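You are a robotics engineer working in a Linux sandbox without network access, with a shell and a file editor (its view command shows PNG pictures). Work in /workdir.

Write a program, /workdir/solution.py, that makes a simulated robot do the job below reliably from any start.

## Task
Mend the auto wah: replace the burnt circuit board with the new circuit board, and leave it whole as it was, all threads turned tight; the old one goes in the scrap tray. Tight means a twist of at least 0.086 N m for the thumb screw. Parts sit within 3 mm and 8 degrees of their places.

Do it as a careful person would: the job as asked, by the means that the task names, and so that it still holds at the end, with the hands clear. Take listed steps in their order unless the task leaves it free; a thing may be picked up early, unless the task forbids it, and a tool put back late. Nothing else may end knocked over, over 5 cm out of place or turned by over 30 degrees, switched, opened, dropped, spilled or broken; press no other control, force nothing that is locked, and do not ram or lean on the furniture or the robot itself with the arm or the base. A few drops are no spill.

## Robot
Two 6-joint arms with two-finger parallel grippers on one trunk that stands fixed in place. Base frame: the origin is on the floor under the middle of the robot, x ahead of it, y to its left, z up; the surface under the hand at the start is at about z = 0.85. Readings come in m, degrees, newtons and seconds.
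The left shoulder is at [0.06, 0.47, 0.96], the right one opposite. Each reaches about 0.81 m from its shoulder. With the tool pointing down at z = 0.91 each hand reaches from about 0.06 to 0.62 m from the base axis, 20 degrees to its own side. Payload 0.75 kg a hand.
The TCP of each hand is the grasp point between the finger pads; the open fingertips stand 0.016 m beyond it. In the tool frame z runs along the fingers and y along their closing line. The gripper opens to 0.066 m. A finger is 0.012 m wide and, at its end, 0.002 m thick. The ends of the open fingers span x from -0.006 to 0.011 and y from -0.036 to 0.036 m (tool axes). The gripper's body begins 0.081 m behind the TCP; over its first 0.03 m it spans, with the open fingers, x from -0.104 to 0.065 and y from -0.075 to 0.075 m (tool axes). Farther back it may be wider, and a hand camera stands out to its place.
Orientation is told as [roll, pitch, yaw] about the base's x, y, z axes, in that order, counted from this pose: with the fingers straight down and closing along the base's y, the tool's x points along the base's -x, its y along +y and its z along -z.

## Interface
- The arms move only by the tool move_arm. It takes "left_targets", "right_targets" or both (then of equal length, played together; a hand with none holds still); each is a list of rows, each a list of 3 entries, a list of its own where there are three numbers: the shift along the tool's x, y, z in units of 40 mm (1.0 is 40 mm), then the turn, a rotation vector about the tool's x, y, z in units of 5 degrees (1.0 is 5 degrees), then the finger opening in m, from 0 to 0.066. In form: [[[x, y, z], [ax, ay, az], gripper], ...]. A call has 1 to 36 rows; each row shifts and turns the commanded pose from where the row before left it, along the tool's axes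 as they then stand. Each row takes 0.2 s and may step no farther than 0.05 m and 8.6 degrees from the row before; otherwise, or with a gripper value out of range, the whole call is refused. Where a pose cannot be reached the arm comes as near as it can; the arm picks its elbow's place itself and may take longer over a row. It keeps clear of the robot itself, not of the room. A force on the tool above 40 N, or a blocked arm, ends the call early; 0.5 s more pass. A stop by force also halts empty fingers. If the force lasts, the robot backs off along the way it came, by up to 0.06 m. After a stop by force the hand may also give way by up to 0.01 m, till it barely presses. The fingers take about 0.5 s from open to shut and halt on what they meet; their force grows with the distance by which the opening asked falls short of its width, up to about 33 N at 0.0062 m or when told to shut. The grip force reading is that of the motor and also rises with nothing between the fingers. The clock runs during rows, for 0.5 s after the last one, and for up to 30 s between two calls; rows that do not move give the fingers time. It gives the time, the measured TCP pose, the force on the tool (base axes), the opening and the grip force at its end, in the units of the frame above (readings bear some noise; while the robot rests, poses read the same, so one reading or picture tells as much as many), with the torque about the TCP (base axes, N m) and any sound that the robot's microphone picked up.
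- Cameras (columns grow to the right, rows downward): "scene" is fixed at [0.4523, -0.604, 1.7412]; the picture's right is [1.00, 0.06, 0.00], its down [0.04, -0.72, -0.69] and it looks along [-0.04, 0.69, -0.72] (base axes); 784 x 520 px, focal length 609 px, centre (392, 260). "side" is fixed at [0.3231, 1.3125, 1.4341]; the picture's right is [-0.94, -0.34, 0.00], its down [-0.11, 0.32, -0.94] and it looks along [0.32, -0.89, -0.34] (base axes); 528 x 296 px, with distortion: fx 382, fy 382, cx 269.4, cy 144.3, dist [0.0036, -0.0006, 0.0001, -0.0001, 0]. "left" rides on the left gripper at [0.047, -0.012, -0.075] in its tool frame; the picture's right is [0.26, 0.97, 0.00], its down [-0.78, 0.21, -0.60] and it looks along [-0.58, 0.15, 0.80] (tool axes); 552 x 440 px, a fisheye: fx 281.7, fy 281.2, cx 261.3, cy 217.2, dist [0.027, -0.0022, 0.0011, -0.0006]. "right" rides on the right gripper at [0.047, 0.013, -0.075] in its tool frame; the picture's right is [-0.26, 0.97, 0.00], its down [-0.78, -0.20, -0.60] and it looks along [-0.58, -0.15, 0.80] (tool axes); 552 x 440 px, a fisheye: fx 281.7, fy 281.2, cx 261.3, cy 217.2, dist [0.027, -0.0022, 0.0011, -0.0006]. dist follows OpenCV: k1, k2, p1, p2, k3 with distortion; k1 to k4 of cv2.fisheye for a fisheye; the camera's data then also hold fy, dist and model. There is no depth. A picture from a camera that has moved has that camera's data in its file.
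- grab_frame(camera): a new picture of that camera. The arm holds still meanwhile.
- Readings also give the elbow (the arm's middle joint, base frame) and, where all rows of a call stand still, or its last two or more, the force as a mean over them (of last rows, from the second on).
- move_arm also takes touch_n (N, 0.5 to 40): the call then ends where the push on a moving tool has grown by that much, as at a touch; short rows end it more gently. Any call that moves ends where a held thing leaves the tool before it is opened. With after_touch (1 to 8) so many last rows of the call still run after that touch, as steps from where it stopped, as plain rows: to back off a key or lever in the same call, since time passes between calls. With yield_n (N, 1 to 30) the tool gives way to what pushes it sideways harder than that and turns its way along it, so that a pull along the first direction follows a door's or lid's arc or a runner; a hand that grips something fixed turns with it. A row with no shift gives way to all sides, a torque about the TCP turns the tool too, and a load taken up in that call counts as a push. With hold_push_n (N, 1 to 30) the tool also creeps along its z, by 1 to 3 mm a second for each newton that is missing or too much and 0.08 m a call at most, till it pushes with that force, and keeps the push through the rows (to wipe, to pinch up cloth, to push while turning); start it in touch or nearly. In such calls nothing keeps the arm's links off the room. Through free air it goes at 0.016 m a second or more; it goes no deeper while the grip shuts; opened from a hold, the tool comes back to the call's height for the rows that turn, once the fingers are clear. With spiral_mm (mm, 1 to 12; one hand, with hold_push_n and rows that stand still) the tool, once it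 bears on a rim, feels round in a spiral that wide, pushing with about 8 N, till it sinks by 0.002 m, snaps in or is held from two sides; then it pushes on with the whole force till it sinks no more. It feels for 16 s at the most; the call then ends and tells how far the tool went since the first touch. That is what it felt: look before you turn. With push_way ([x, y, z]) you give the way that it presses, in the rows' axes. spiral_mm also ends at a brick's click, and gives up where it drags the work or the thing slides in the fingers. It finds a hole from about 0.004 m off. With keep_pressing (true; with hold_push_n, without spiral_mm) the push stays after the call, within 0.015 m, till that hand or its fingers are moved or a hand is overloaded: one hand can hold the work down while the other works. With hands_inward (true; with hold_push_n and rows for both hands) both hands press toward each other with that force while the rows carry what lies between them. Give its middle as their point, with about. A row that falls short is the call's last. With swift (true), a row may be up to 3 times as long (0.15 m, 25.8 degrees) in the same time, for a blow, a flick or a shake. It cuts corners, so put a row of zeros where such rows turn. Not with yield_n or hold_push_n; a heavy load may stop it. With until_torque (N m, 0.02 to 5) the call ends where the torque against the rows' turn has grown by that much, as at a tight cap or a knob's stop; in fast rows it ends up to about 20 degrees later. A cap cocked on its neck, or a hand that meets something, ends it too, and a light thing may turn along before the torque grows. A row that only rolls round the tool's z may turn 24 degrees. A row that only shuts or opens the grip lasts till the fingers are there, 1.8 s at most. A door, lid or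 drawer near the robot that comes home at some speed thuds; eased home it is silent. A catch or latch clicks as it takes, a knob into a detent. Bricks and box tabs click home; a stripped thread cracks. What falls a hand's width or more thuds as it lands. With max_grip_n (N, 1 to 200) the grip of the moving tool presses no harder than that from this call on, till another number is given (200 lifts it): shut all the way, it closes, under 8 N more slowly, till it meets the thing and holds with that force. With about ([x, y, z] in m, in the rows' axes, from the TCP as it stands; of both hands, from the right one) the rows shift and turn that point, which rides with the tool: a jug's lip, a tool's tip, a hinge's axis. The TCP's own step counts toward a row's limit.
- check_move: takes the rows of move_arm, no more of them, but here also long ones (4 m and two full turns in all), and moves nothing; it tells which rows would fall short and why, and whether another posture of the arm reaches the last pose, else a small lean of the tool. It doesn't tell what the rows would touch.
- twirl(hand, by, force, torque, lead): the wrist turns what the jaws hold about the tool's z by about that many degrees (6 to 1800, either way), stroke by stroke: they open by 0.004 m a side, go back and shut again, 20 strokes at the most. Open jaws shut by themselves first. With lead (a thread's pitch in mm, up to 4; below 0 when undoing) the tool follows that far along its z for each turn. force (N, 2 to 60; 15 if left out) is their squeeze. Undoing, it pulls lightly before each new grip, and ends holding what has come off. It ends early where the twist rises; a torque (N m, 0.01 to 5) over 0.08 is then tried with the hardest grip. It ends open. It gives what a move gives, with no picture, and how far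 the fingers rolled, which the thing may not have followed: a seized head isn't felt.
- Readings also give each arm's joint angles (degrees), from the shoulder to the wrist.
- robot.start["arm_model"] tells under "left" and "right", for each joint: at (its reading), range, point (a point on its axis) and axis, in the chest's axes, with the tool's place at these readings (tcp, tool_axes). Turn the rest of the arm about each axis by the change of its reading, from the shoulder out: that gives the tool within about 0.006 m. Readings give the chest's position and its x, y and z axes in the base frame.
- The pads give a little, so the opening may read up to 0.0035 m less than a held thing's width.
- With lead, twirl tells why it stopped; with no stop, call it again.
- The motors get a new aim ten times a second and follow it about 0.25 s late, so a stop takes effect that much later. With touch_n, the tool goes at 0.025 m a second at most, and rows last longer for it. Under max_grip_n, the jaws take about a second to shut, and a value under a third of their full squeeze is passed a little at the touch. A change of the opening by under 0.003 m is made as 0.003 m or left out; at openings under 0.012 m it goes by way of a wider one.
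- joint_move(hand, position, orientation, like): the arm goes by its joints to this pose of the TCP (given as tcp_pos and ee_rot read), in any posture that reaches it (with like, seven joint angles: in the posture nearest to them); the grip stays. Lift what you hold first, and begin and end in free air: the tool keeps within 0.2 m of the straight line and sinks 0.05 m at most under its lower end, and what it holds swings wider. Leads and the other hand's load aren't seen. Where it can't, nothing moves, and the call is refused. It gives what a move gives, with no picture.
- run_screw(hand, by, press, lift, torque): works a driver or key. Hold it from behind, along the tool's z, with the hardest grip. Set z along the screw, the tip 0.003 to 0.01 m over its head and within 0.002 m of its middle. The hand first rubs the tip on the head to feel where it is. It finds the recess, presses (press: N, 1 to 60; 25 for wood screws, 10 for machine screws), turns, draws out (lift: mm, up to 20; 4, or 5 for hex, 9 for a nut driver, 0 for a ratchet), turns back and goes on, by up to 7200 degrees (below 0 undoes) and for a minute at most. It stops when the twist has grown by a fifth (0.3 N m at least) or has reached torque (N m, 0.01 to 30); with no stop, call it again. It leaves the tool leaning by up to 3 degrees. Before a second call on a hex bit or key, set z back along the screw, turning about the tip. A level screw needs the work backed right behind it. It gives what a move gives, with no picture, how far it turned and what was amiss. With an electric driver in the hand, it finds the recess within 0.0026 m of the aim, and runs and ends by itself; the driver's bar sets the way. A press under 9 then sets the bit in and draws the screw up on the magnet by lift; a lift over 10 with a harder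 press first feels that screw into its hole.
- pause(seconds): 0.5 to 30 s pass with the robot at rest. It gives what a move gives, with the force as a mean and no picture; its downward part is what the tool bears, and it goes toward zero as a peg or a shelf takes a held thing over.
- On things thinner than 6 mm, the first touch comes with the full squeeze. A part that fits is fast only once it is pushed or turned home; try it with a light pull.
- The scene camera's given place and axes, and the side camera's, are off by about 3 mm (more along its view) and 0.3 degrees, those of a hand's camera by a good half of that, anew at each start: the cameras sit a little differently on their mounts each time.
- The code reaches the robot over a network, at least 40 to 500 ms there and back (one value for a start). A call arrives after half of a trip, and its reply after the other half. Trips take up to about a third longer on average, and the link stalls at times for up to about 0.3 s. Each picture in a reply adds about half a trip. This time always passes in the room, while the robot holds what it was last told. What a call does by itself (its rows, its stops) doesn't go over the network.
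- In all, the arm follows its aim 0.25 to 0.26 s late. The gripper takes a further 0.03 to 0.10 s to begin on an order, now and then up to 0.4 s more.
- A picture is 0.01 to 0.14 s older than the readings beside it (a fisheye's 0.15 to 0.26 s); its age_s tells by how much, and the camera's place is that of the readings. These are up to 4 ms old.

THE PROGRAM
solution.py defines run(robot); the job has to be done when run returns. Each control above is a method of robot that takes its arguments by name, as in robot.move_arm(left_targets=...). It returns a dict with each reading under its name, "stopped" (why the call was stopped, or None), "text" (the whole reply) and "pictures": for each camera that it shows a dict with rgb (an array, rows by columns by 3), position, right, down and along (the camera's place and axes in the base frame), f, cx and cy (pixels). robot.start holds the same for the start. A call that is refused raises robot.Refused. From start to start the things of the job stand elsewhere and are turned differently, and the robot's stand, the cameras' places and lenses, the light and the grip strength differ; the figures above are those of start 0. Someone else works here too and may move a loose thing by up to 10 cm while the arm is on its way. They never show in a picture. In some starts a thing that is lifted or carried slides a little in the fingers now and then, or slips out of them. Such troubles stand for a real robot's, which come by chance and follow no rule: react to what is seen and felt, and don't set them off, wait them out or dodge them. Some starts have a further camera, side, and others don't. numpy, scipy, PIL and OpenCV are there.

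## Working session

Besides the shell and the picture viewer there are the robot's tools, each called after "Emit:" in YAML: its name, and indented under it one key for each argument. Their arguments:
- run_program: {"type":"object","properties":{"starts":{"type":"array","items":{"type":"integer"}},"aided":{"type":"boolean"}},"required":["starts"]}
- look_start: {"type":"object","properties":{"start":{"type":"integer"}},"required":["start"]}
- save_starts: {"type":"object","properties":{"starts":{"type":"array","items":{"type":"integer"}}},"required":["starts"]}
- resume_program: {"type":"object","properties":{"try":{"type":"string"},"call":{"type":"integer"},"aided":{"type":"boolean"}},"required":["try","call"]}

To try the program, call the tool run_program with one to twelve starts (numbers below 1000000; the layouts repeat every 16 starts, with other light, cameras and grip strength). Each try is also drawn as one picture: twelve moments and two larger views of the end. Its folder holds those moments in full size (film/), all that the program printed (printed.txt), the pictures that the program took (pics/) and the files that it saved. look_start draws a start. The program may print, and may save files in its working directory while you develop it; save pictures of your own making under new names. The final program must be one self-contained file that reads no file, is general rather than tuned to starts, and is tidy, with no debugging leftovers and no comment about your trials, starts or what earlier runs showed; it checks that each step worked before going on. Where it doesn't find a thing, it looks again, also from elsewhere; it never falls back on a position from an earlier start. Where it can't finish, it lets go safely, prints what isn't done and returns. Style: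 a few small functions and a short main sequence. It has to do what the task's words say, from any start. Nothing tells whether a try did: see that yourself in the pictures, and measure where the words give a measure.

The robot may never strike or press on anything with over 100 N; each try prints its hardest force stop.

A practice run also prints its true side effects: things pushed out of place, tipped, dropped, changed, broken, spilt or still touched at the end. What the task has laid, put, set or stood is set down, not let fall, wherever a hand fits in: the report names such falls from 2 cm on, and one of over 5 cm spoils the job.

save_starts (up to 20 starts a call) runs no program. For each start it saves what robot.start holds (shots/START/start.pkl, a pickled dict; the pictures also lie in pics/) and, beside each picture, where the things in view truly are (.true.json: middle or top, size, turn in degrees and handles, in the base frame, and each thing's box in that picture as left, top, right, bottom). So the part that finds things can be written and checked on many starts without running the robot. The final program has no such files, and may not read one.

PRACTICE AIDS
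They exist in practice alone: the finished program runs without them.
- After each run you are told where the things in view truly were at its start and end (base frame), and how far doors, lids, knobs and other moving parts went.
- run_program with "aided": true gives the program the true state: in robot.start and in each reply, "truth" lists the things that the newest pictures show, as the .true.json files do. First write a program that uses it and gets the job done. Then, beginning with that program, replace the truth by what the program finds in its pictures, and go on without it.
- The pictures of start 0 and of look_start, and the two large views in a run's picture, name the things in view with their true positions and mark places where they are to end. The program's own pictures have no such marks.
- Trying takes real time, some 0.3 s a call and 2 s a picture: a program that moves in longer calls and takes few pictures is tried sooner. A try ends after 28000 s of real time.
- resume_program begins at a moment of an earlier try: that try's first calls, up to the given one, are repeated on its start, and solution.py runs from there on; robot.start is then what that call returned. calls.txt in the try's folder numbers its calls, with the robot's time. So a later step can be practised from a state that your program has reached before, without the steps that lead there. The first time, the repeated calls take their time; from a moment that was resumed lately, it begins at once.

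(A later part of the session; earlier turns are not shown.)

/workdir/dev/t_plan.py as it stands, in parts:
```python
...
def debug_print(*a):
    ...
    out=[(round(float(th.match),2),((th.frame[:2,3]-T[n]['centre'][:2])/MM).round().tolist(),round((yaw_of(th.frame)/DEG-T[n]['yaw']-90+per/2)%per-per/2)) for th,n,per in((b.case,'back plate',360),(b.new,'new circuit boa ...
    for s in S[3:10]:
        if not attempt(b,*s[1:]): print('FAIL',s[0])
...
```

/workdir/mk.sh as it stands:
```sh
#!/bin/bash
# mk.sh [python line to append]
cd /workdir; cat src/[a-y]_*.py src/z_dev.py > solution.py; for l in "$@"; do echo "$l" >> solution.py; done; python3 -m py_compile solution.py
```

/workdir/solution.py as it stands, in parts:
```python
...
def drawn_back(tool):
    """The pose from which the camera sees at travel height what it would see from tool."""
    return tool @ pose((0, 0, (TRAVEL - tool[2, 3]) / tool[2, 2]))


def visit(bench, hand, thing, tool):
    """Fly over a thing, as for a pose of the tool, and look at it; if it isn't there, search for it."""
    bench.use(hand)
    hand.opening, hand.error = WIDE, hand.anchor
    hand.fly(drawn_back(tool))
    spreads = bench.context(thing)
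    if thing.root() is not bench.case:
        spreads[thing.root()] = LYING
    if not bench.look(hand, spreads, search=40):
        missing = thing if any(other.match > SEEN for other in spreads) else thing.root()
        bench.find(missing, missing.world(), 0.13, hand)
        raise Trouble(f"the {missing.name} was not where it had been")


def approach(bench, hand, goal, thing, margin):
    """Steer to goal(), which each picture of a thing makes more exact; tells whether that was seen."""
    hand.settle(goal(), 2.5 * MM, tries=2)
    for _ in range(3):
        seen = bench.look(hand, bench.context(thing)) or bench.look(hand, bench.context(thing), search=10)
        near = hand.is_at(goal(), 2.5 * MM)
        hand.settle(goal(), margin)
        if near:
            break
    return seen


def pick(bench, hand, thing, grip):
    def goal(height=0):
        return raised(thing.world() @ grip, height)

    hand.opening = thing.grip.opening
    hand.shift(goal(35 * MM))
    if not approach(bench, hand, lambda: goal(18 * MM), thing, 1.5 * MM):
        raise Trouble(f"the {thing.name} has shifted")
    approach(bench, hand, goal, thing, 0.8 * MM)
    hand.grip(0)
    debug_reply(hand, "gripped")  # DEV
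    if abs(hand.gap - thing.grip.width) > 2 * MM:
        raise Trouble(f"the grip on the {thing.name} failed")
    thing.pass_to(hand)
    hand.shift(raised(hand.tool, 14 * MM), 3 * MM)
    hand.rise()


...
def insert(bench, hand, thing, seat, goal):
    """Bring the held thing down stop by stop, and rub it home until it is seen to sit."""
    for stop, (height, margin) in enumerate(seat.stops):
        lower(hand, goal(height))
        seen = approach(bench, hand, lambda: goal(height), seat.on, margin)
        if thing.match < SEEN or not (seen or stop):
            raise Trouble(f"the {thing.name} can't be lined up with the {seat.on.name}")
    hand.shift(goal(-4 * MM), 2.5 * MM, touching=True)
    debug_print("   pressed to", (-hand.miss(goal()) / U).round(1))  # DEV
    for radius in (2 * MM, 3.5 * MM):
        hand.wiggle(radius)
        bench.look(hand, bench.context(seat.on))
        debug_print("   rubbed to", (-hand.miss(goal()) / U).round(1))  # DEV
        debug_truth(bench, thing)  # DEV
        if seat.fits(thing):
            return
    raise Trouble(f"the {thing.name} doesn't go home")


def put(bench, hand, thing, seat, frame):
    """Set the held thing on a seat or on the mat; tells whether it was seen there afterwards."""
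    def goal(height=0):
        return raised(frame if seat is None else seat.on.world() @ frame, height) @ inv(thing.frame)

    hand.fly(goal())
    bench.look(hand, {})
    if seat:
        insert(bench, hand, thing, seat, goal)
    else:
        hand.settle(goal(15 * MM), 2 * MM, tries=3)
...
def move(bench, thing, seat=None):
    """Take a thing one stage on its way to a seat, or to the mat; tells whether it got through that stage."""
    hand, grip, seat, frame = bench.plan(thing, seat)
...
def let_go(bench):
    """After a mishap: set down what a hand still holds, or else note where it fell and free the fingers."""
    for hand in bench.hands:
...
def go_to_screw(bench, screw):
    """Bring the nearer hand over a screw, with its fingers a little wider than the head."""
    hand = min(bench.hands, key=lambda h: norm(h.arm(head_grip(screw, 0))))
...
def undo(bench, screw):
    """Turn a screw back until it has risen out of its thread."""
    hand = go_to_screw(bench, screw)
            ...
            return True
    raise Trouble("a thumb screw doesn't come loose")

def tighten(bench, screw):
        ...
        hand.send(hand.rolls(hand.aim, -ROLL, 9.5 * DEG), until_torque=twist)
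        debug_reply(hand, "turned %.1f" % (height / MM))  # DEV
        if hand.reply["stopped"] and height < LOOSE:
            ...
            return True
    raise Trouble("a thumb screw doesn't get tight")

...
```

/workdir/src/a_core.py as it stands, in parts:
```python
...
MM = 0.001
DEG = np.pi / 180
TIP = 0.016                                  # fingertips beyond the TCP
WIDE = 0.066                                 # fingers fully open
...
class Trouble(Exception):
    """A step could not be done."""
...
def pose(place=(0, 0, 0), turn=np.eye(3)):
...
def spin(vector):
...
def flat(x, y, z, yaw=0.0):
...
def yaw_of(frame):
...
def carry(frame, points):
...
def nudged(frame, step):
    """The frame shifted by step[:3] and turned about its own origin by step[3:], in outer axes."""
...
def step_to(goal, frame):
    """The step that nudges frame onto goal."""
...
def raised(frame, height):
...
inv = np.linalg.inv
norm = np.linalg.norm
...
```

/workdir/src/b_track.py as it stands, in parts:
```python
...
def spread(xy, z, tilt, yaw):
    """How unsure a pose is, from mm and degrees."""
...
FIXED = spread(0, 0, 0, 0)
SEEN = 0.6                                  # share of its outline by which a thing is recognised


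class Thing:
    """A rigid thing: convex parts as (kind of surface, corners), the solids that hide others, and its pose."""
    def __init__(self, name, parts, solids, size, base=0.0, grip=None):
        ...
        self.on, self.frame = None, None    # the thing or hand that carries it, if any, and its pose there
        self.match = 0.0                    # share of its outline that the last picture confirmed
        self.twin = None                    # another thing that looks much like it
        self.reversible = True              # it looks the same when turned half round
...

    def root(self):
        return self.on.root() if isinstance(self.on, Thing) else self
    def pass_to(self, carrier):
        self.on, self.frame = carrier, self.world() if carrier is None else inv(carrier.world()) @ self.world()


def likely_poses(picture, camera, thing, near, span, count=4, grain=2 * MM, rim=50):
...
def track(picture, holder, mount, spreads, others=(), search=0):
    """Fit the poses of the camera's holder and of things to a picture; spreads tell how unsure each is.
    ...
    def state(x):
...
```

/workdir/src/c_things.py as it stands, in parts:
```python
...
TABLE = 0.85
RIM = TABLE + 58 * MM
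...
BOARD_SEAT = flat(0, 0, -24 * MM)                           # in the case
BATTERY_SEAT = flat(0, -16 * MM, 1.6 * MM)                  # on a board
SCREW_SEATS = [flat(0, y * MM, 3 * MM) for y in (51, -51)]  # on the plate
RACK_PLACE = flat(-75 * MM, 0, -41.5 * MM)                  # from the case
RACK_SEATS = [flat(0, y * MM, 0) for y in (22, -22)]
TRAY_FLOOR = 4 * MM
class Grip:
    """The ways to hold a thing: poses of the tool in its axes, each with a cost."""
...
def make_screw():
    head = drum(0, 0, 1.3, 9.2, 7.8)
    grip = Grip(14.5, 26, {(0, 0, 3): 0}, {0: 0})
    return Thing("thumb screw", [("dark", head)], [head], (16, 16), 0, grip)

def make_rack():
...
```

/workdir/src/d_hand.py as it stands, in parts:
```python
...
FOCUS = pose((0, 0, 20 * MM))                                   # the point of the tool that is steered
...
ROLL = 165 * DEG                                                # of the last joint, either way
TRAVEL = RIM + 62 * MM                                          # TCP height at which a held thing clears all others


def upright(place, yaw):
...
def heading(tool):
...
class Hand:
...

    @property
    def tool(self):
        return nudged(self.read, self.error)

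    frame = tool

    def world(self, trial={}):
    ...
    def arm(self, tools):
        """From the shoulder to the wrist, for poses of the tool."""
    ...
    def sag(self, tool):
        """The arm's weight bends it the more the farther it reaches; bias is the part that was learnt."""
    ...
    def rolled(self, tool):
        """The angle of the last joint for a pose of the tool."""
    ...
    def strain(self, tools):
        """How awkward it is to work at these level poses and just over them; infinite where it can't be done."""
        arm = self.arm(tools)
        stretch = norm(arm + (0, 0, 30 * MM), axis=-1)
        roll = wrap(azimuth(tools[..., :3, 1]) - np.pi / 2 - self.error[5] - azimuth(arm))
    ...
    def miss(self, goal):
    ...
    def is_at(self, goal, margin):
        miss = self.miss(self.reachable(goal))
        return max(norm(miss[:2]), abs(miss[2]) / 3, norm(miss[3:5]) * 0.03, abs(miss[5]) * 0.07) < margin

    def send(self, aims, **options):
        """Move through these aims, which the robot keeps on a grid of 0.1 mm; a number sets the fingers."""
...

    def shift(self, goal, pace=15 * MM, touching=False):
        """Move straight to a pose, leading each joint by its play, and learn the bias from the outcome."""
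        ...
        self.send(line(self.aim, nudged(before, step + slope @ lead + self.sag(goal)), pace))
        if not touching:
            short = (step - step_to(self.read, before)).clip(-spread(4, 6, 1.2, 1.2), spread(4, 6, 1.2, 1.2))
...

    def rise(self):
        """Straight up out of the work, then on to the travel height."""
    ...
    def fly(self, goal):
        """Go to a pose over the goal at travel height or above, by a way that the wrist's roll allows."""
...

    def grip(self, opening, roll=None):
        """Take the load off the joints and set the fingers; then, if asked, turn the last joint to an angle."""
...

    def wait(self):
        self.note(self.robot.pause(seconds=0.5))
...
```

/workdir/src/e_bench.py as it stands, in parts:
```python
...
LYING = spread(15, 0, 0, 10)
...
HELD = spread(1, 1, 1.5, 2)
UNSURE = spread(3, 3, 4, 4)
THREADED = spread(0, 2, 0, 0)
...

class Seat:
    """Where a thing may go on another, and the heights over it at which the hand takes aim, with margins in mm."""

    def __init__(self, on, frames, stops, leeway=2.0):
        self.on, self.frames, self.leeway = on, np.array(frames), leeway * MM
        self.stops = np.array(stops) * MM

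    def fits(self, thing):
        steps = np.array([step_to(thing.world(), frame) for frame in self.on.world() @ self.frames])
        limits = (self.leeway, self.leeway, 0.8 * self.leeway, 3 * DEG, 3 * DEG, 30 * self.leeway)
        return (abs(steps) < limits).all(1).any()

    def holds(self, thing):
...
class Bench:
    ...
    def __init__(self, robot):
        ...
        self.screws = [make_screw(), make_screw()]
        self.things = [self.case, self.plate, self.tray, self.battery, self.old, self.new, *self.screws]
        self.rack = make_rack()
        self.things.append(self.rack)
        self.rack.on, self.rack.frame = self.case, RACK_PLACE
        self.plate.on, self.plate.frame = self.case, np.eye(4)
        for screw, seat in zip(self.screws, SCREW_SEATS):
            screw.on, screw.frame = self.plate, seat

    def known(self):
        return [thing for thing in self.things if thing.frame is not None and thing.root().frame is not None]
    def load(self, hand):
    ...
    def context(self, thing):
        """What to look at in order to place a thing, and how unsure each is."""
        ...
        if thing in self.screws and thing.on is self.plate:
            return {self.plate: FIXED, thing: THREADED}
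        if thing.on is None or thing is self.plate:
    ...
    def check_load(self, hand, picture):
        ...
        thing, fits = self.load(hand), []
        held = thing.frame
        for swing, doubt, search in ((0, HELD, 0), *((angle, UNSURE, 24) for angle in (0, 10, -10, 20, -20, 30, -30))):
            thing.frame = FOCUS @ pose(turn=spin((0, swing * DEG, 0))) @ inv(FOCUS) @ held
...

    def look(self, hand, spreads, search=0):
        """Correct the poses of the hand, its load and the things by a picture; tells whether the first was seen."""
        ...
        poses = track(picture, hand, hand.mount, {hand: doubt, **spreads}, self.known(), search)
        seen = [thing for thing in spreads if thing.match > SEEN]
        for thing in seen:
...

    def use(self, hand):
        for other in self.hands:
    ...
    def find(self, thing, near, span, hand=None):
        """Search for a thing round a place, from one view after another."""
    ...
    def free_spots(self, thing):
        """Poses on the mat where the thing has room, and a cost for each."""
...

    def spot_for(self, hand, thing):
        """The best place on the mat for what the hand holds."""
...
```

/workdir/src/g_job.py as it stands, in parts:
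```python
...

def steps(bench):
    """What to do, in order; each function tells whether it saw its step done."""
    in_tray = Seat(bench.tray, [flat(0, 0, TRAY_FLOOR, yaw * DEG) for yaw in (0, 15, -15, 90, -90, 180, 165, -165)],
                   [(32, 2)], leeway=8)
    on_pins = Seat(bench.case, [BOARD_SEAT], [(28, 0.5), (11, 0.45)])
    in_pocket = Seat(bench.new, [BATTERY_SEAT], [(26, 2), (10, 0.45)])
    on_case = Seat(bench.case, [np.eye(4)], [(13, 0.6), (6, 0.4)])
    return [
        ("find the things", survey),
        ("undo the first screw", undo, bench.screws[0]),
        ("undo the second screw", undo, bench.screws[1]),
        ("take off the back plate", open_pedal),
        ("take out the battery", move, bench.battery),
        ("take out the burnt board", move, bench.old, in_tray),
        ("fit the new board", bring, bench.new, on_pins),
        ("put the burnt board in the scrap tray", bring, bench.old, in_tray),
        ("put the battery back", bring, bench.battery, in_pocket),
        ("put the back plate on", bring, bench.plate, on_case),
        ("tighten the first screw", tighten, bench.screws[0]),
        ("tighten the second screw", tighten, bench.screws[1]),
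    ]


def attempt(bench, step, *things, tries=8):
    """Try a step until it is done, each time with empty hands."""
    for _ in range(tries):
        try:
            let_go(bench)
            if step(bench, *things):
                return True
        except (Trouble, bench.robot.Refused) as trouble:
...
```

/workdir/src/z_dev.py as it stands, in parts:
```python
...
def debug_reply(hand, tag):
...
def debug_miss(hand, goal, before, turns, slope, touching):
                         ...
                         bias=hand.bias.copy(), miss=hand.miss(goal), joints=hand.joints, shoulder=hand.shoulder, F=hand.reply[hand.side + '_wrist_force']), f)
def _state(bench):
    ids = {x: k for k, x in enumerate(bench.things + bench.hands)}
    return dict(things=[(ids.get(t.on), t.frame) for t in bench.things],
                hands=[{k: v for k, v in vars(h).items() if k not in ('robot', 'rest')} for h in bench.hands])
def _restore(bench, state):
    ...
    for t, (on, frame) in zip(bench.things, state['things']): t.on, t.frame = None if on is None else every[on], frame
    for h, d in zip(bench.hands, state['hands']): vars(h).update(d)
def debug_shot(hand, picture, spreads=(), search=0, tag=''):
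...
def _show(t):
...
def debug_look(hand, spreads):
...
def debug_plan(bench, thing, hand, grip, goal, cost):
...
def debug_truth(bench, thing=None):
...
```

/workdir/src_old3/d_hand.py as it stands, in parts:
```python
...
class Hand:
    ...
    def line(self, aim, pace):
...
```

```bash
cd /workdir && cp -r src src_old4 && python3 - <<'E'
import re
def sub(path, old, new, count=1):
    s=open(path).read()
    assert s.count(old)>=1, (path, old)
    assert count!=1 or s.count(old)==1, (path, old, s.count(old))
    open(path,'w').write(s.replace(old,new))
def between(path, start, end, new):
    s=open(path).read()
    i=s.index(start); j=s.index(end,i) if end else len(s)
    open(path,'w').write(s[:i]+new+s[j:])

# ---- track
p='src/b_track.py'
sub(p,'''SEEN = 0.6                                  # share of its outline by which a thing is recognised
''','''SEEN = 0.6                                  # share of its outline by which a thing is recognised
''')
sub(p,'''        self.match = 0.0                    # share of its outline that the last picture confirmed
''','''        self.passed = None                  # that pose as it was when the thing came there
        self.match, self.enough = 0.0, SEEN  # share of its outline that the last picture confirmed, and the least needed
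        self.home = None                    # a seat where it is kept meanwhile, if not on the mat
''')
sub(p,'''    def root(self):''','''    @property
    def seen(self):
        return self.match > self.enough

    def root(self):''')
sub(p,'''inv(carrier.world()) @ self.world()
''','''inv(carrier.world()) @ self.world()
        self.passed = self.frame
''')

# ---- things
p='src/c_things.py'
sub(p,'''    grip = Grip(14.5, 26, {(0, 0, 3): 0}, {0: 0})
    return Thing("thumb screw", [("dark", head)], [head], (16, 16), 0, grip)''','''    screw = Thing("thumb screw", [("dark", head)], [head], (16, 16), 0, Grip(14.5, 26, {(0, 0, 3.5): 0}, {0: 0}))
    screw.enough = 0.4
    return screw''')

# ---- hand
p='src/d_hand.py'
sub(p,'TRAVEL = RIM + 62 * MM ','TRAVEL = RIM + 66 * MM ')
sub(p,'''clears all others
''','''clears all others
TOUCH = 3.5 * MM                                                # a hand that trails by this much more is held up
''')
sub(p,'stretch = norm(arm + (0, 0, 30 * MM), axis=-1)','stretch = norm(arm + (0, 0, 35 * MM), axis=-1)')
sub(p,'norm(miss[3:5]) * 0.03, abs(miss[5]) * 0.07)','norm(miss[3:]) * 0.08)')
sub(p,'def shift(self, goal, pace=15 * MM, touching=False):','def shift(self, goal, pace=15 * MM):')
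between(p,'        if not touching:','    def rise(self):','''        limit = spread(4, 6, 1.2, 1.2)
        short = (step - step_to(self.read, before)).clip(-limit, limit)
        self.bias = (self.bias + short * (0.25 + 0.5 * abs(short) / limit)).clip(-1.5 * limit, 1.5 * limit)
        debug_miss(self, goal, before, turns, slope, False)  # DEV

    def settle(self, goal, margin=2 * MM):
        for _ in range(3):
            if not self.is_at(goal, margin):
                self.shift(goal)

    def glide(self, goal, slack=18 * MM):
        """Sink to a pose by small shifts, since joints that keep turning one way have no play.

        Tells whether the hand got there without falling behind its aim by more than slack."""
        limit = self.read[2, 3] - self.aim[2, 3] + slack
        trace = []  # DEV
        while (miss := self.miss(goal))[2] < -0.8 * MM and self.read[2, 3] - self.aim[2, 3] < limit:
            trace.append((miss, self.read[2, 3] - self.aim[2, 3] - limit + slack))  # DEV
            aside = miss[:2] / max(norm(miss[:2]) / MM, 1) * (norm(miss[:2]) > 0.3 * MM)
            turn = np.clip(miss[5], -0.4 * DEG, 0.4 * DEG) * (abs(miss[5]) > 0.3 * DEG)
            self.send([nudged(self.aim, np.r_[aside, max(miss[2], -slack / 2, -3 * MM), 0, 0, turn])])
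        debug_glide(self, trace + [(miss, self.read[2, 3] - self.aim[2, 3] - limit + slack)], slack)  # DEV
        return miss[2] >= -0.8 * MM

    def touch_down(self):
        self.glide(raised(self.tool, -20 * MM), TOUCH)

''')
between(p,'    def grip(self, opening, roll=None):','    def wait(self):','''    def grip(self, thing):
        self.send([0, 0])
        debug_reply(self, "gripped")  # DEV
        if abs(self.gap - thing.grip.width) > 2 * MM:
            raise Trouble(f"the grip on the {thing.name} failed")

    def release(self, opening):
        """Take the load off the joints and open the fingers."""
        self.send(line(self.aim, nudged(self.read, self.sag(self.read)), 10 * MM) + [opening, opening])

    def rolls(self, aim, angle, pace=23 * DEG):
        """Aims that turn the last joint to an angle."""
        turn = self.rolled(self.tool) - angle
        count = int(abs(turn) / pace) + 1
        return [aim @ flat(0, 0, 0, turn * (k + 1) / count) for k in range(count)]

    def wind(self, angle):
        """Hop up, turn the last joint to an angle there, and begin to sink again."""
        hop = line(self.aim, raised(self.aim, 18 * MM), 10 * MM)
        turns = self.rolls(hop[-1], angle)
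        self.send(hop + turns + [raised(turns[-1], -8 * MM)])

''')

# ---- bench
p='src/e_bench.py'
between(p,'class Seat:','    def fits(','''class Seat:
    """The poses that a thing may take on another, and the heights over them at which it can get caught."""

    def __init__(self, on, frames, gates, leeway=2.0):
        self.on, self.frames, self.gates, self.leeway = on, np.array(frames), np.array(gates) * MM, leeway * MM

''')
sub(p,'''        limits = (self.leeway, self.leeway, 0.8 * self.leeway, 3 * DEG, 3 * DEG, 30 * self.leeway)
        return (abs(steps) < limits).all(1).any()''','''        return (abs(steps) < self.leeway * np.array([1, 1, 0.8, 26, 26, 30])).all(1).any()''')
between(p,'        self.things = [self.case','    def known(','''        self.rack = make_rack()
        self.things = [self.case, self.plate, self.tray, self.battery, self.old, self.new, *self.screws, self.rack]
        self.rack.on, self.rack.frame = self.case, RACK_PLACE
        self.plate.on, self.plate.frame = self.case, np.eye(4)
        for screw, seat, hole in zip(self.screws, SCREW_SEATS, RACK_SEATS):
            screw.on, screw.frame, screw.home = self.plate, seat, Seat(self.rack, [hole], [12], leeway=4)

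''')
sub(p,'return {self.plate: FIXED, thing: THREADED}','return {thing: THREADED, self.plate: FIXED}')
between(p,'        held = thing.frame\n','    def look(','''        held, as_before = thing.frame, np.clip(0.95 * thing.match, thing.enough, 0.8)
        for swing, doubt, search in ((0, HELD, 0), *((angle, UNSURE, 24) for angle in (0, 10, -10, 20, -20, 30, -30))):
            thing.frame = FOCUS @ pose(turn=spin((0, swing * DEG, 0))) @ inv(FOCUS) @ thing.passed
            frame = track(picture, hand, hand.mount, {hand: FIXED, thing: doubt}, self.known(), search)[thing]
            fits.append((thing.match, frame))
            if thing.match > as_before:
                break
        good = 0.95 * max(match for match, _ in fits)
        thing.match, frame = next(fit for fit in fits if fit[0] >= good)
        thing.frame = frame if thing.seen else held
        if (abs(step_to(thing.frame, thing.passed)) > 2 * HELD).any():
            thing.passed = thing.frame
        debug_print("   load", _show(thing), [round(float(m), 2) for m, _ in fits])  # DEV

''')
between(p,'        seen = [thing for thing in spreads if thing.match > SEEN]','    def use(','''        for thing in [thing for thing in spreads if thing.seen]:
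            hand.error = step_to(poses[hand], hand.read)
            if thing.root() is self.case or not hand.anchor.any():
                hand.anchor = hand.error
            while thing:
                thing.frame, thing = poses.get(thing, thing.frame), thing.on
        debug_look(hand, spreads)  # DEV
        return next(iter(spreads)).seen

''')
between(p,'    def spot_for(',None,'''    def place_for(self, hand, thing):
        """The best seat, if any, and pose at which to set aside what the hand holds."""
        if thing.home:
            return thing.home, thing.home.frames[0]
        spots, costs = self.free_spots(thing)
        return None, spots[np.argmin(costs + np.minimum(hand.strain(spots @ inv(thing.frame)), 9))]

    def plan(self, thing, seat):
        """The hand, its grip, and the goal: on the seat, or on the mat if there is none or no hand gets there."""
        def strains(frames):
            return np.array([hand.strain(frames[:, None] @ thing.grip.tools) for hand in self.hands])

        spots, costs = self.free_spots(thing)
        goals, ends = [(None, spot) for spot in spots], strains(spots)
        if seat:
            finals = strains(seat.on.world() @ seat.frames)
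            onward = (ends + thing.grip.costs + finals.min(1, keepdims=True)).min((0, 2))
            costs = costs + np.minimum(onward, 9) + (np.inf if thing.home else 2)
            if thing.home or norm(step_to(thing.world(), seat.on.world())[:2]) > 0.09:
                goals += [(seat, frame) for frame in seat.frames]
                ends, costs = np.hstack([ends, finals]), np.r_[costs, np.zeros(len(seat.frames))]
        total = strains(thing.world()[None]) + thing.grip.costs + ends + costs[:, None]
        hand, goal, grip = np.unravel_index(np.argmin(total), total.shape)
        if np.isinf(total.min()):
            raise Trouble(f"no hand can move the {thing.name}")
        debug_plan(self, thing, hand, grip, goals[goal], total.min())  # DEV
        return self.hands[hand], thing.grip.tools[grip], *goals[goal]
''')
E
cat > src/f_moves.py <<'E'


# ---------------------------------------------------------------- picking and placing

# Where to aim, off the seat's middle, one time after another until a thing goes in.
OFFSETS = 0.7 * MM * np.array([(0, 0), (0, 0), (1, 0), (-1, 0), (0, 1), (0, -1), (1, 1), (-1, -1), (1, -1), (-1, 1)])


def drawn_back(tool):
    """The pose from which the camera sees at travel height what it would see from tool."""
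    return tool @ pose((0, 0, (TRAVEL - tool[2, 3]) / tool[2, 2]))


def visit(bench, hand, thing, tool):
    """Fly over a thing, as for a pose of the tool, and look at it; if it isn't there, search for it."""
    bench.use(hand)
    hand.opening, hand.error = WIDE, hand.anchor
    hand.fly(drawn_back(tool))
    spreads = bench.context(thing)
    if thing.root() is not bench.case:
        spreads[thing.root()] = LYING
    if not bench.look(hand, spreads, search=40):
        missing = thing if any(other.seen for other in spreads) else thing.root()
        bench.find(missing, missing.world(), 0.13, hand)
        raise Trouble(f"the {missing.name} was not where it had been")


def hover(bench, hand, goal, thing):
    """Steer to goal(), which each picture of a thing makes more exact; tells whether that was seen."""
    for _ in range(3):
        hand.settle(goal())
        seen = bench.look(hand, bench.context(thing)) or bench.look(hand, bench.context(thing), search=10)
        if hand.is_at(goal(), 2.5 * MM):
            break
    return seen


def pick(bench, hand, thing, grip):
    def goal(height=0):
        return raised(thing.world() @ grip, height)

    hand.opening = thing.grip.opening
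    hand.shift(goal(35 * MM))
    seen = hover(bench, hand, lambda: goal(22 * MM), thing)
    if not (seen and hand.glide(goal(12 * MM)) and bench.look(hand, bench.context(thing))):
        raise Trouble(f"the {thing.name} has shifted")
    if not hand.glide(goal(), 2 * TOUCH):
        raise Trouble(f"the fingers don't get down to the {thing.name}")
    hand.grip(thing)
    thing.pass_to(hand)
    hand.shift(raised(hand.tool, 14 * MM), 3 * MM)
    hand.rise()


def pass_gate(bench, hand, seat, goal, gate, offset):
    """Take the held thing down past a height at which it can get caught; tells whether the way was free."""
    hand.glide(goal(gate + 11 * MM, offset))
    bench.look(hand, bench.context(seat.on))
    hand.glide(goal(gate + 3 * MM, offset))
    return hand.glide(goal(gate - 3.5 * MM, offset), TOUCH)


def insert(bench, hand, thing, seat, goal):
    """Lower the held thing until it is seen to sit; where it gets caught, lift it and aim a little aside."""
    for offset in OFFSETS:
        hand.rise()
        hover(bench, hand, lambda: goal(seat.gates[0] + 22 * MM), seat.on)
        if not thing.seen:
            raise Trouble(f"the {thing.name} has slipped in the fingers")
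        if all(pass_gate(bench, hand, seat, goal, gate, offset) for gate in seat.gates):
            hand.touch_down()
            bench.look(hand, bench.context(seat.on))
            debug_print("   DOWN at", (-hand.miss(goal()) / U).round(1), seat.fits(thing))  # DEV
            if seat.fits(thing):
                return
        debug_print("   CAUGHT", thing.name, offset / MM, (-hand.miss(goal()) / U).round(1))  # DEV
        debug_truth(bench, thing)  # DEV
    raise Trouble(f"the {thing.name} doesn't go home")


def put(bench, hand, thing, seat, frame):
    """Set the held thing on a seat or on the mat; tells whether it was seen there afterwards."""
    def goal(height=0, offset=(0, 0)):
        return pose((*offset, height)) @ (frame if seat is None else seat.on.world() @ frame) @ inv(thing.frame)

    hand.fly(goal())
    bench.look(hand, {})
    if seat:
        insert(bench, hand, thing, seat, goal)
    else:
        hand.settle(goal(22 * MM), 3 * MM)
        hand.glide(goal(8 * MM))
        hand.touch_down()
        debug_print("   DOWN at", (-hand.miss(goal()) / U).round(1))  # DEV
    hand.release(thing.grip.opening)
    thing.on, thing.frame = seat and seat.on, frame
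    hand.shift(raised(hand.tool, 25 * MM), 5 * MM)
    hand.opening = WIDE
    hand.shift(raised(hand.tool, 10 * MM))
    seen = bench.look(hand, {**bench.context(thing), thing: UNSURE if seat else LYING}, search=16)
    if seen and seat and seat.holds(thing):
        thing.frame = frame
    debug_truth(bench, thing)  # DEV
    return seen


def move(bench, thing, seat=None):
    """Take a thing one stage on its way to a seat, or to the mat; tells whether it got through that stage."""
    hand, grip, seat, frame = bench.plan(thing, seat)
    elsewhere = seat and seat.on.root() is not thing.root()
    if elsewhere:                           # the empty hand goes there first, to learn how its readings are off
        visit(bench, hand, seat.on, seat.on.world() @ frame @ grip)
        hover(bench, hand, lambda: raised(seat.on.world() @ frame @ grip, seat.gates[0] + 15 * MM), seat.on)
    error, planned = hand.error, thing.world()
    visit(bench, hand, thing, planned @ grip)
    if (abs(step_to(thing.world(), planned)) > spread(15, 15, 8, 8)).any():
        return False
    pick(bench, hand, thing, grip)
    if elsewhere:
        hand.error = error
    return put(bench, hand, thing, seat, frame)


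def bring(bench, thing, seat):
    return seat.holds(thing) or (move(bench, thing, seat) and seat.holds(thing))


def let_go(bench):
    """After a mishap: set down what a hand still holds, or else note where it fell and free the fingers."""
    for hand in bench.hands:
        thing = bench.load(hand)
        if hand.opening and not thing:
            continue
        hand.wait()
        if thing and not hand.opening and abs(hand.gap - thing.grip.width) < 3 * MM:
            put(bench, hand, thing, *bench.place_for(hand, thing))
            continue
        if thing:
            thing.on, thing.frame = None, flat(*thing.world()[:2, 3], TABLE + thing.base, yaw_of(thing.world()))
        hand.release(min(hand.gap + 8 * MM, WIDE))
        hand.rise()
        if thing:
            bench.find(thing, thing.frame, 0.13, hand)


# ---------------------------------------------------------------- the thumb screws

def head_grip(screw, yaw, height=0):
    return upright(carry(screw.world(), (0, 0, 3.5 * MM + TIP + height)), yaw)


def go_to_screw(bench, screw):
    """Bring the nearer hand over a screw, with its fingers a little wider than the head."""
    hand = min(bench.hands, key=lambda h: norm(h.arm(head_grip(screw, 0))))
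    visit(bench, hand, screw, head_grip(screw, 0))
    hand.opening = screw.grip.opening
    if not hover(bench, hand, lambda: head_grip(screw, 0, 14 * MM), screw):
        raise Trouble("a thumb screw has shifted")
    return hand


def take_head(bench, hand, screw, roll):
    """Wind the wrist back to this angle and grip the head; tells how high that stands over its seat."""
    hand.wind(roll)
    if not hover(bench, hand, lambda: head_grip(screw, heading(hand.tool), 11 * MM), screw):
        raise Trouble("a thumb screw has shifted")
    hand.glide(head_grip(screw, heading(hand.tool)))
    hand.grip(screw)
    return screw.frame[2, 3] - SCREW_SEATS[0][2, 3]


def undo(bench, screw):
    """Turn a screw back until it has risen out of its thread."""
    hand, heights = go_to_screw(bench, screw), []
    while len(heights) < 14:
        heights.append(take_head(bench, hand, screw, -ROLL))
        hand.send(hand.rolls(hand.aim, ROLL))
        debug_reply(hand, "turned %.1f" % (heights[-1] / MM))  # DEV
        hand.release(screw.grip.opening)
        if len(heights) >= 8 and min(heights[-4:]) > THREAD / 2:
            return True
    raise Trouble("a thumb screw doesn't come loose")


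def tighten(bench, screw):
    """Turn a screw in until its head is down and it resists twice running with well over the twist asked for."""
    hand, resisted = go_to_screw(bench, screw), False
    for twist in [0.15] * 10 + [0.11] * 5:  # fingers that slip on the head before the first still reach the second
        height = take_head(bench, hand, screw, ROLL)
        hand.send(hand.rolls(raised(hand.aim, -1.5 * MM), -ROLL, 9.5 * DEG), until_torque=twist)
        debug_reply(hand, "turned %.1f by %.0f" % (height / MM, (ROLL - hand.rolled(hand.tool)) / DEG))  # DEV
        tight = resisted and height < THREAD / 3 and hand.rolled(hand.tool) > ROLL - 70 * DEG
        resisted = bool(hand.reply["stopped"])
        hand.release(screw.grip.opening)
        if tight and resisted:
            debug_truth(bench, screw)  # DEV
            return True
    raise Trouble("a thumb screw doesn't get tight")
E
python3 - <<'E'
exec(open('/dev/stdin').read()) if False else None
def sub(path, old, new):
    s=open(path).read(); assert s.count(old)==1,(path,old)
    open(path,'w').write(s.replace(old,new))
def between(path, start, end, new):
    s=open(path).read()
    i=s.index(start); j=s.index(end,i) if end else len(s)
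    open(path,'w').write(s[:i]+new+s[j:])
sub('/workdir/src/c_things.py','''RACK_PLACE =''','''THREAD = 4 * MM                                             # a screw that is undone rests this much higher
RACK_PLACE =''')
between('/workdir/src/g_job.py','def steps(bench):','def attempt(','''def steps(bench):
    """What to do, in order; each function tells whether it saw its step done."""
    in_tray = Seat(bench.tray, [flat(0, 0, TRAY_FLOOR, yaw * DEG) for yaw in (0, 15, -15, 90, -90, 180, 165, -165)],
                   [12], leeway=8)
    on_pins = Seat(bench.case, [BOARD_SEAT], [24, 8])
    in_pocket = Seat(bench.new, [BATTERY_SEAT], [6.5])
    on_case = Seat(bench.case, [np.eye(4)], [4.5])
    in_holes = [Seat(bench.plate, [raised(seat, THREAD)], [8], leeway=3) for seat in SCREW_SEATS]
    first, second = bench.screws
    return [
        ("find the things", survey),
        ("undo the first screw", undo, first),
        ("put the first screw in the rack", bring, first, first.home),
        ("undo the second screw", undo, second),
        ("put the second screw in the rack", bring, second, second.home),
        ("take off the back plate", open_pedal),
        ("take out the battery", move, bench.battery),
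        ("take out the burnt board", move, bench.old, in_tray),
        ("fit the new board", bring, bench.new, on_pins),
        ("put the battery back", bring, bench.battery, in_pocket),
        ("put the back plate on", bring, bench.plate, on_case),
        ("put the first screw back", bring, first, in_holes[0]),
        ("put the second screw back", bring, second, in_holes[1]),
        ("tighten the first screw", tighten, first),
        ("tighten the second screw", tighten, second),
        ("put the burnt board in the scrap tray", bring, bench.old, in_tray),
    ]


''')
sub('/workdir/src/z_dev.py','''def _state(bench):''','''def debug_glide(hand, trace, slack):
    debug_print('   glide' + ('!' if slack < 0.01 else ''), ' '.join('%.1f,%.1f,%.1f/%.1f' % (*(m[:3] / MM), lag / MM) for m, lag in trace), 'rot', (trace[-1][0][3:] / DEG).round(1))
def _state(bench):''')
sub('/workdir/src/z_dev.py','''things=[(ids.get(t.on), t.frame) for t in bench.things],''','''things=[(ids.get(t.on), t.frame) for t in bench.things], passed=[t.passed for t in bench.things],''')
sub('/workdir/src/z_dev.py','''    for h, d in zip(bench.hands, state['hands'])''','''    for t, f in zip(bench.things, state.get('passed', ())): t.passed = f
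    for h, d in zip(bench.hands, state['hands'])''')
E
sed -i 's/for s in S\[3:10\]:/for s in [s for s in S[1:] if s[1] not in (undo,tighten)]:/' dev/t_plan.py; python3 dev/t_plan.py | cut -d']' -f5- 
```

```text
 lthumb> lthumb> lback lbattery rburnt> rnew lnew> lbattery> lback> lthumb> lthumb> 2.4s
 lthumb> lthumb> lback lbattery lburnt lnew> lbattery> lback> lthumb> lthumb> lburnt rburnt> 2.4s
 lthumb> lthumb> lback lbattery lburnt rnew lnew> lbattery> lback> lthumb> lthumb> lburnt rburnt> 2.5s
 lthumb> lthumb> lback lbattery rburnt> lnew> lbattery> lback> lthumb> lthumb> 2.2s
 lthumb> lthumb> lback lbattery lburnt lnew> lbattery> lback> lthumb> lthumb> lburnt rburnt> 2.4s
 lthumb> rthumb> lback lbattery rburnt> rnew> lbattery> lback> lthumb> rthumb> 2.1s
 lthumb> rthumb> lback rbattery rburnt> rnew> rbattery> lback> lthumb> rthumb> 2.0s
 lthumb> lthumb> lback lbattery lburnt rnew> lbattery> lback> lthumb> lthumb> rburnt> 1.9s
 lthumb> lthumb> lback lbattery lburnt> lnew> lbattery> lback> lthumb> lthumb> 1.9s
 lthumb> lthumb> lback lbattery lburnt> lnew> lbattery> lback> lthumb> lthumb> 2.2s
 lthumb> rthumb> lback lbattery rburnt> rnew> lbattery> lback> lthumb> rthumb> 2.2s
 lthumb> lthumb> lback lbattery lburnt> rnew lnew> lbattery> lback> lthumb> lthumb> 2.2s
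 lthumb> lthumb> lback lbattery lburnt> lnew> lbattery> lback> lthumb> lthumb> 2.0s
 lthumb> rthumb> rback rbattery rburnt> rnew> rbattery> rback> lthumb> rthumb> 2.0s
 lthumb> lthumb> lback lbattery lburnt lnew> lbattery> lback> lthumb> lthumb> rburnt> 2.1s
 lthumb> lthumb> lback lbattery rburnt> lnew> lbattery> lback> lthumb> lthumb> 2.0s
```

```bash
cd /workdir && ./mk.sh "STOP='undo the second'" "MAX_TROUBLES=2"
```

```text
(no output)
```

Emit:
run_program:
  starts: [5,9,13]
  aided: true

```text
start 5: the program ran to its end; ended at 253 s after 185 calls; force stops 0; side effects: none; picture: runs/024_start5/film.png
truly, at the start (base frame, m): new circuit board middle [0.354, -0.148, 0.859], turned 75.0 degrees; back plate middle [0.41, 0.02, 0.912], turned -90.0 degrees; thumb screw middle [0.41, 0.071, 0.91], turned -90.0 degrees; thumb screw middle [0.41, -0.031, 0.91], turned -90.0 degrees; wah scrap top [0.506, -0.189, 0.854], turned -81.0 degrees; wah pedal case middle [0.41, 0.02, 0.883], turned -90.0 degrees; scrap tray middle [0.506, -0.189, 0.864], turned -81.0 degrees; nine-volt battery middle [0.635, -0.115, 0.874], turned -117.0 degrees; test button middle [0.664, 0.112, 0.887], slid to -0.0 (shut 0.0, open 0.004); nine-volt battery middle [0.65, -0.02, 0.874], turned -98.0 degrees
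truly, at the end (base frame, m): new circuit board middle [0.354, -0.148, 0.859], turned 75.0 degrees; back plate middle [0.409, 0.021, 0.912], turned -90.0 degrees; thumb screw middle [0.334, 0.042, 0.865], turned 30.0 degrees; thumb screw middle [0.409, -0.03, 0.91], turned -90.0 degrees; wah scrap top [0.506, -0.189, 0.854], turned -81.0 degrees; scrap tray middle [0.506, -0.189, 0.864], turned -81.0 degrees; guitar pick middle [0.596, 0.327, 0.851], turned 21.0 degrees; guitar pick middle [0.612, 0.38, 0.851], turned -16.0 degrees; tip tinner tin lid middle [0.64, 0.28, 0.865], turned -90.0 degrees; old tone pot middle [0.674, 0.37, 0.875], turned -90.0 degrees; jack socket middle [0.676, 0.43, 0.883], turned -90.0 degrees; tip tinner tin middle [0.64, 0.28, 0.857], turned -90.0 degrees; soldering jig middle [0.68, 0.4, 0.865], turned -90.0 degrees
truly, parts that move: test button slides from 0 (shut) to 4 (open) mm: -0 at the start, -0 to -0 on the way, -0 at the end
Not done: undo the second screw, put the second screw in the rack, take off the back plate, take out the battery, take out the burnt board, fit the new board, put the battery back, put the back plate on, put the first screw back, put the second screw back, tighten the first screw, tighten the second screw, put the burnt board in the scrap tray.

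start 9: the program ran to its end; ended at 324 s after 218 calls; force stops 0; side effects: none; picture: runs/024_start9/film.png
truly, at the start (base frame, m): new circuit board middle [0.284, -0.008, 0.859], turned -92.0 degrees; back plate middle [0.36, 0.17, 0.912], turned -90.0 degrees; thumb screw middle [0.36, 0.221, 0.91], turned -90.0 degrees; thumb screw middle [0.36, 0.119, 0.91], turned -90.0 degrees; wah scrap top [0.422, -0.024, 0.854], turned -95.0 degrees; wah pedal case middle [0.36, 0.17, 0.883], turned -90.0 degrees; scrap tray middle [0.422, -0.024, 0.864], turned -95.0 degrees; test button middle [0.614, 0.262, 0.887], slid to -0.0 (shut 0.0, open 0.004); nine-volt battery middle [0.585, 0.035, 0.874], turned -117.0 degrees; nine-volt battery middle [0.6, 0.13, 0.874], turned -98.0 degrees; battery tester middle [0.63, 0.24, 0.865], turned -90.0 degrees; tip tinner tin lid middle [0.59, 0.43, 0.865], turned -90.0 degrees; tip tinner tin middle [0.59, 0.43, 0.857], turned -90.0 degrees; guitar pick middle [0.546, 0.477, 0.851], turned 21.0 degrees; nine-volt battery middle [0.645, 0.095, 0.874], turned -56.0 degrees; spare pickup middle [0.619, -0.068, 0.859], turned -70.0 degrees
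truly, at the end (base frame, m): new circuit board middle [0.284, -0.008, 0.859], turned -92.0 degrees; back plate middle [0.36, 0.171, 0.912], turned -90.0 degrees; thumb screw middle [0.284, 0.192, 0.865], turned 30.0 degrees; thumb screw middle [0.36, 0.12, 0.91], turned -90.0 degrees; wah scrap top [0.422, -0.024, 0.854], turned -95.0 degrees; wah pedal case middle [0.36, 0.171, 0.883], turned -90.0 degrees; guitar pick middle [0.546, 0.477, 0.851], turned 21.0 degrees; tip tinner tin lid middle [0.59, 0.43, 0.865], turned -90.0 degrees; tip tinner tin middle [0.59, 0.43, 0.857], turned -90.0 degrees; guitar pick middle [0.562, 0.53, 0.851], turned -16.0 degrees; old tone pot middle [0.624, 0.52, 0.875], turned -90.0 degrees; test button middle [0.614, 0.262, 0.887], slid to -0.0 (shut 0.0, open 0.004); soldering jig middle [0.63, 0.55, 0.865], turned -90.0 degrees; jack socket middle [0.626, 0.58, 0.883], turned -90.0 degrees; desoldering wick middle [0.669, 0.399, 0.854], turned -75.0 degrees; battery tester middle [0.63, 0.24, 0.865], turned -90.0 degrees
truly, parts that move: test button slides from 0 (shut) to 4 (open) mm: -0 at the start, -0 to -0 on the way, -0 at the end
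Setback: the pedal was not recognised from close by.
Not done: undo the second screw, put the second screw in the rack, take off the back plate, take out the battery, take out the burnt board, fit the new board, put the battery back, put the back plate on, put the first screw back, put the second screw back, tighten the first screw, tighten the second screw, put the burnt board in the scrap tray.

start 13: the program ran to its end; ended at 224 s after 173 calls; force stops 0; side effects: none; picture: runs/024_start13/film.png
truly, at the start (base frame, m): new circuit board middle [0.334, -0.168, 0.859], turned 92.0 degrees; back plate middle [0.41, -0.03, 0.912], turned -90.0 degrees; thumb screw middle [0.41, 0.021, 0.91], turned -90.0 degrees; thumb screw middle [0.41, -0.081, 0.91], turned -90.0 degrees; wah scrap top [0.497, -0.212, 0.854], turned -78.0 degrees; wah pedal case middle [0.41, -0.03, 0.883], turned -90.0 degrees; scrap tray middle [0.497, -0.212, 0.864], turned -78.0 degrees; nine-volt battery middle [0.635, -0.165, 0.874], turned -117.0 degrees; nine-volt battery middle [0.65, -0.07, 0.874], turned -98.0 degrees; test button middle [0.664, 0.062, 0.887], slid to -0.0 (shut 0.0, open 0.004); nine-volt battery middle [0.695, -0.105, 0.874], turned -56.0 degrees; spare pickup middle [0.669, -0.268, 0.859], turned -70.0 degrees; guitar pick middle [0.596, 0.277, 0.851], turned 21.0 degrees
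truly, at the end (base frame, m): new circuit board middle [0.334, -0.168, 0.859], turned 92.0 degrees; back plate middle [0.409, -0.029, 0.912], turned -90.0 degrees; thumb screw middle [0.335, -0.009, 0.865], turned 30.0 degrees; thumb screw middle [0.409, -0.08, 0.91], turned -90.0 degrees; wah scrap top [0.497, -0.212, 0.854], turned -78.0 degrees; scrap tray middle [0.497, -0.212, 0.864], turned -78.0 degrees; guitar pick middle [0.612, 0.33, 0.851], turned -16.0 degrees; guitar pick middle [0.596, 0.277, 0.851], turned 21.0 degrees; jack socket middle [0.676, 0.38, 0.883], turned -90.0 degrees; old tone pot middle [0.674, 0.32, 0.875], turned -90.0 degrees; soldering jig middle [0.68, 0.35, 0.865], turned -90.0 degrees; tip tinner tin lid middle [0.64, 0.23, 0.865], turned -90.0 degrees; tip tinner tin middle [0.64, 0.23, 0.857], turned -90.0 degrees
truly, parts that move: test button slides from 0 (shut) to 4 (open) mm: -0 at the start, -0 to -0 on the way, -0 at the end
Not done: undo the second screw, put the second screw in the rack, take off the back plate, take out the battery, take out the burnt board, fit the new board, put the battery back, put the back plate on, put the first screw back, put the second screw back, tighten the first screw, tighten the second screw, put the burnt board in the scrap tray.
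```

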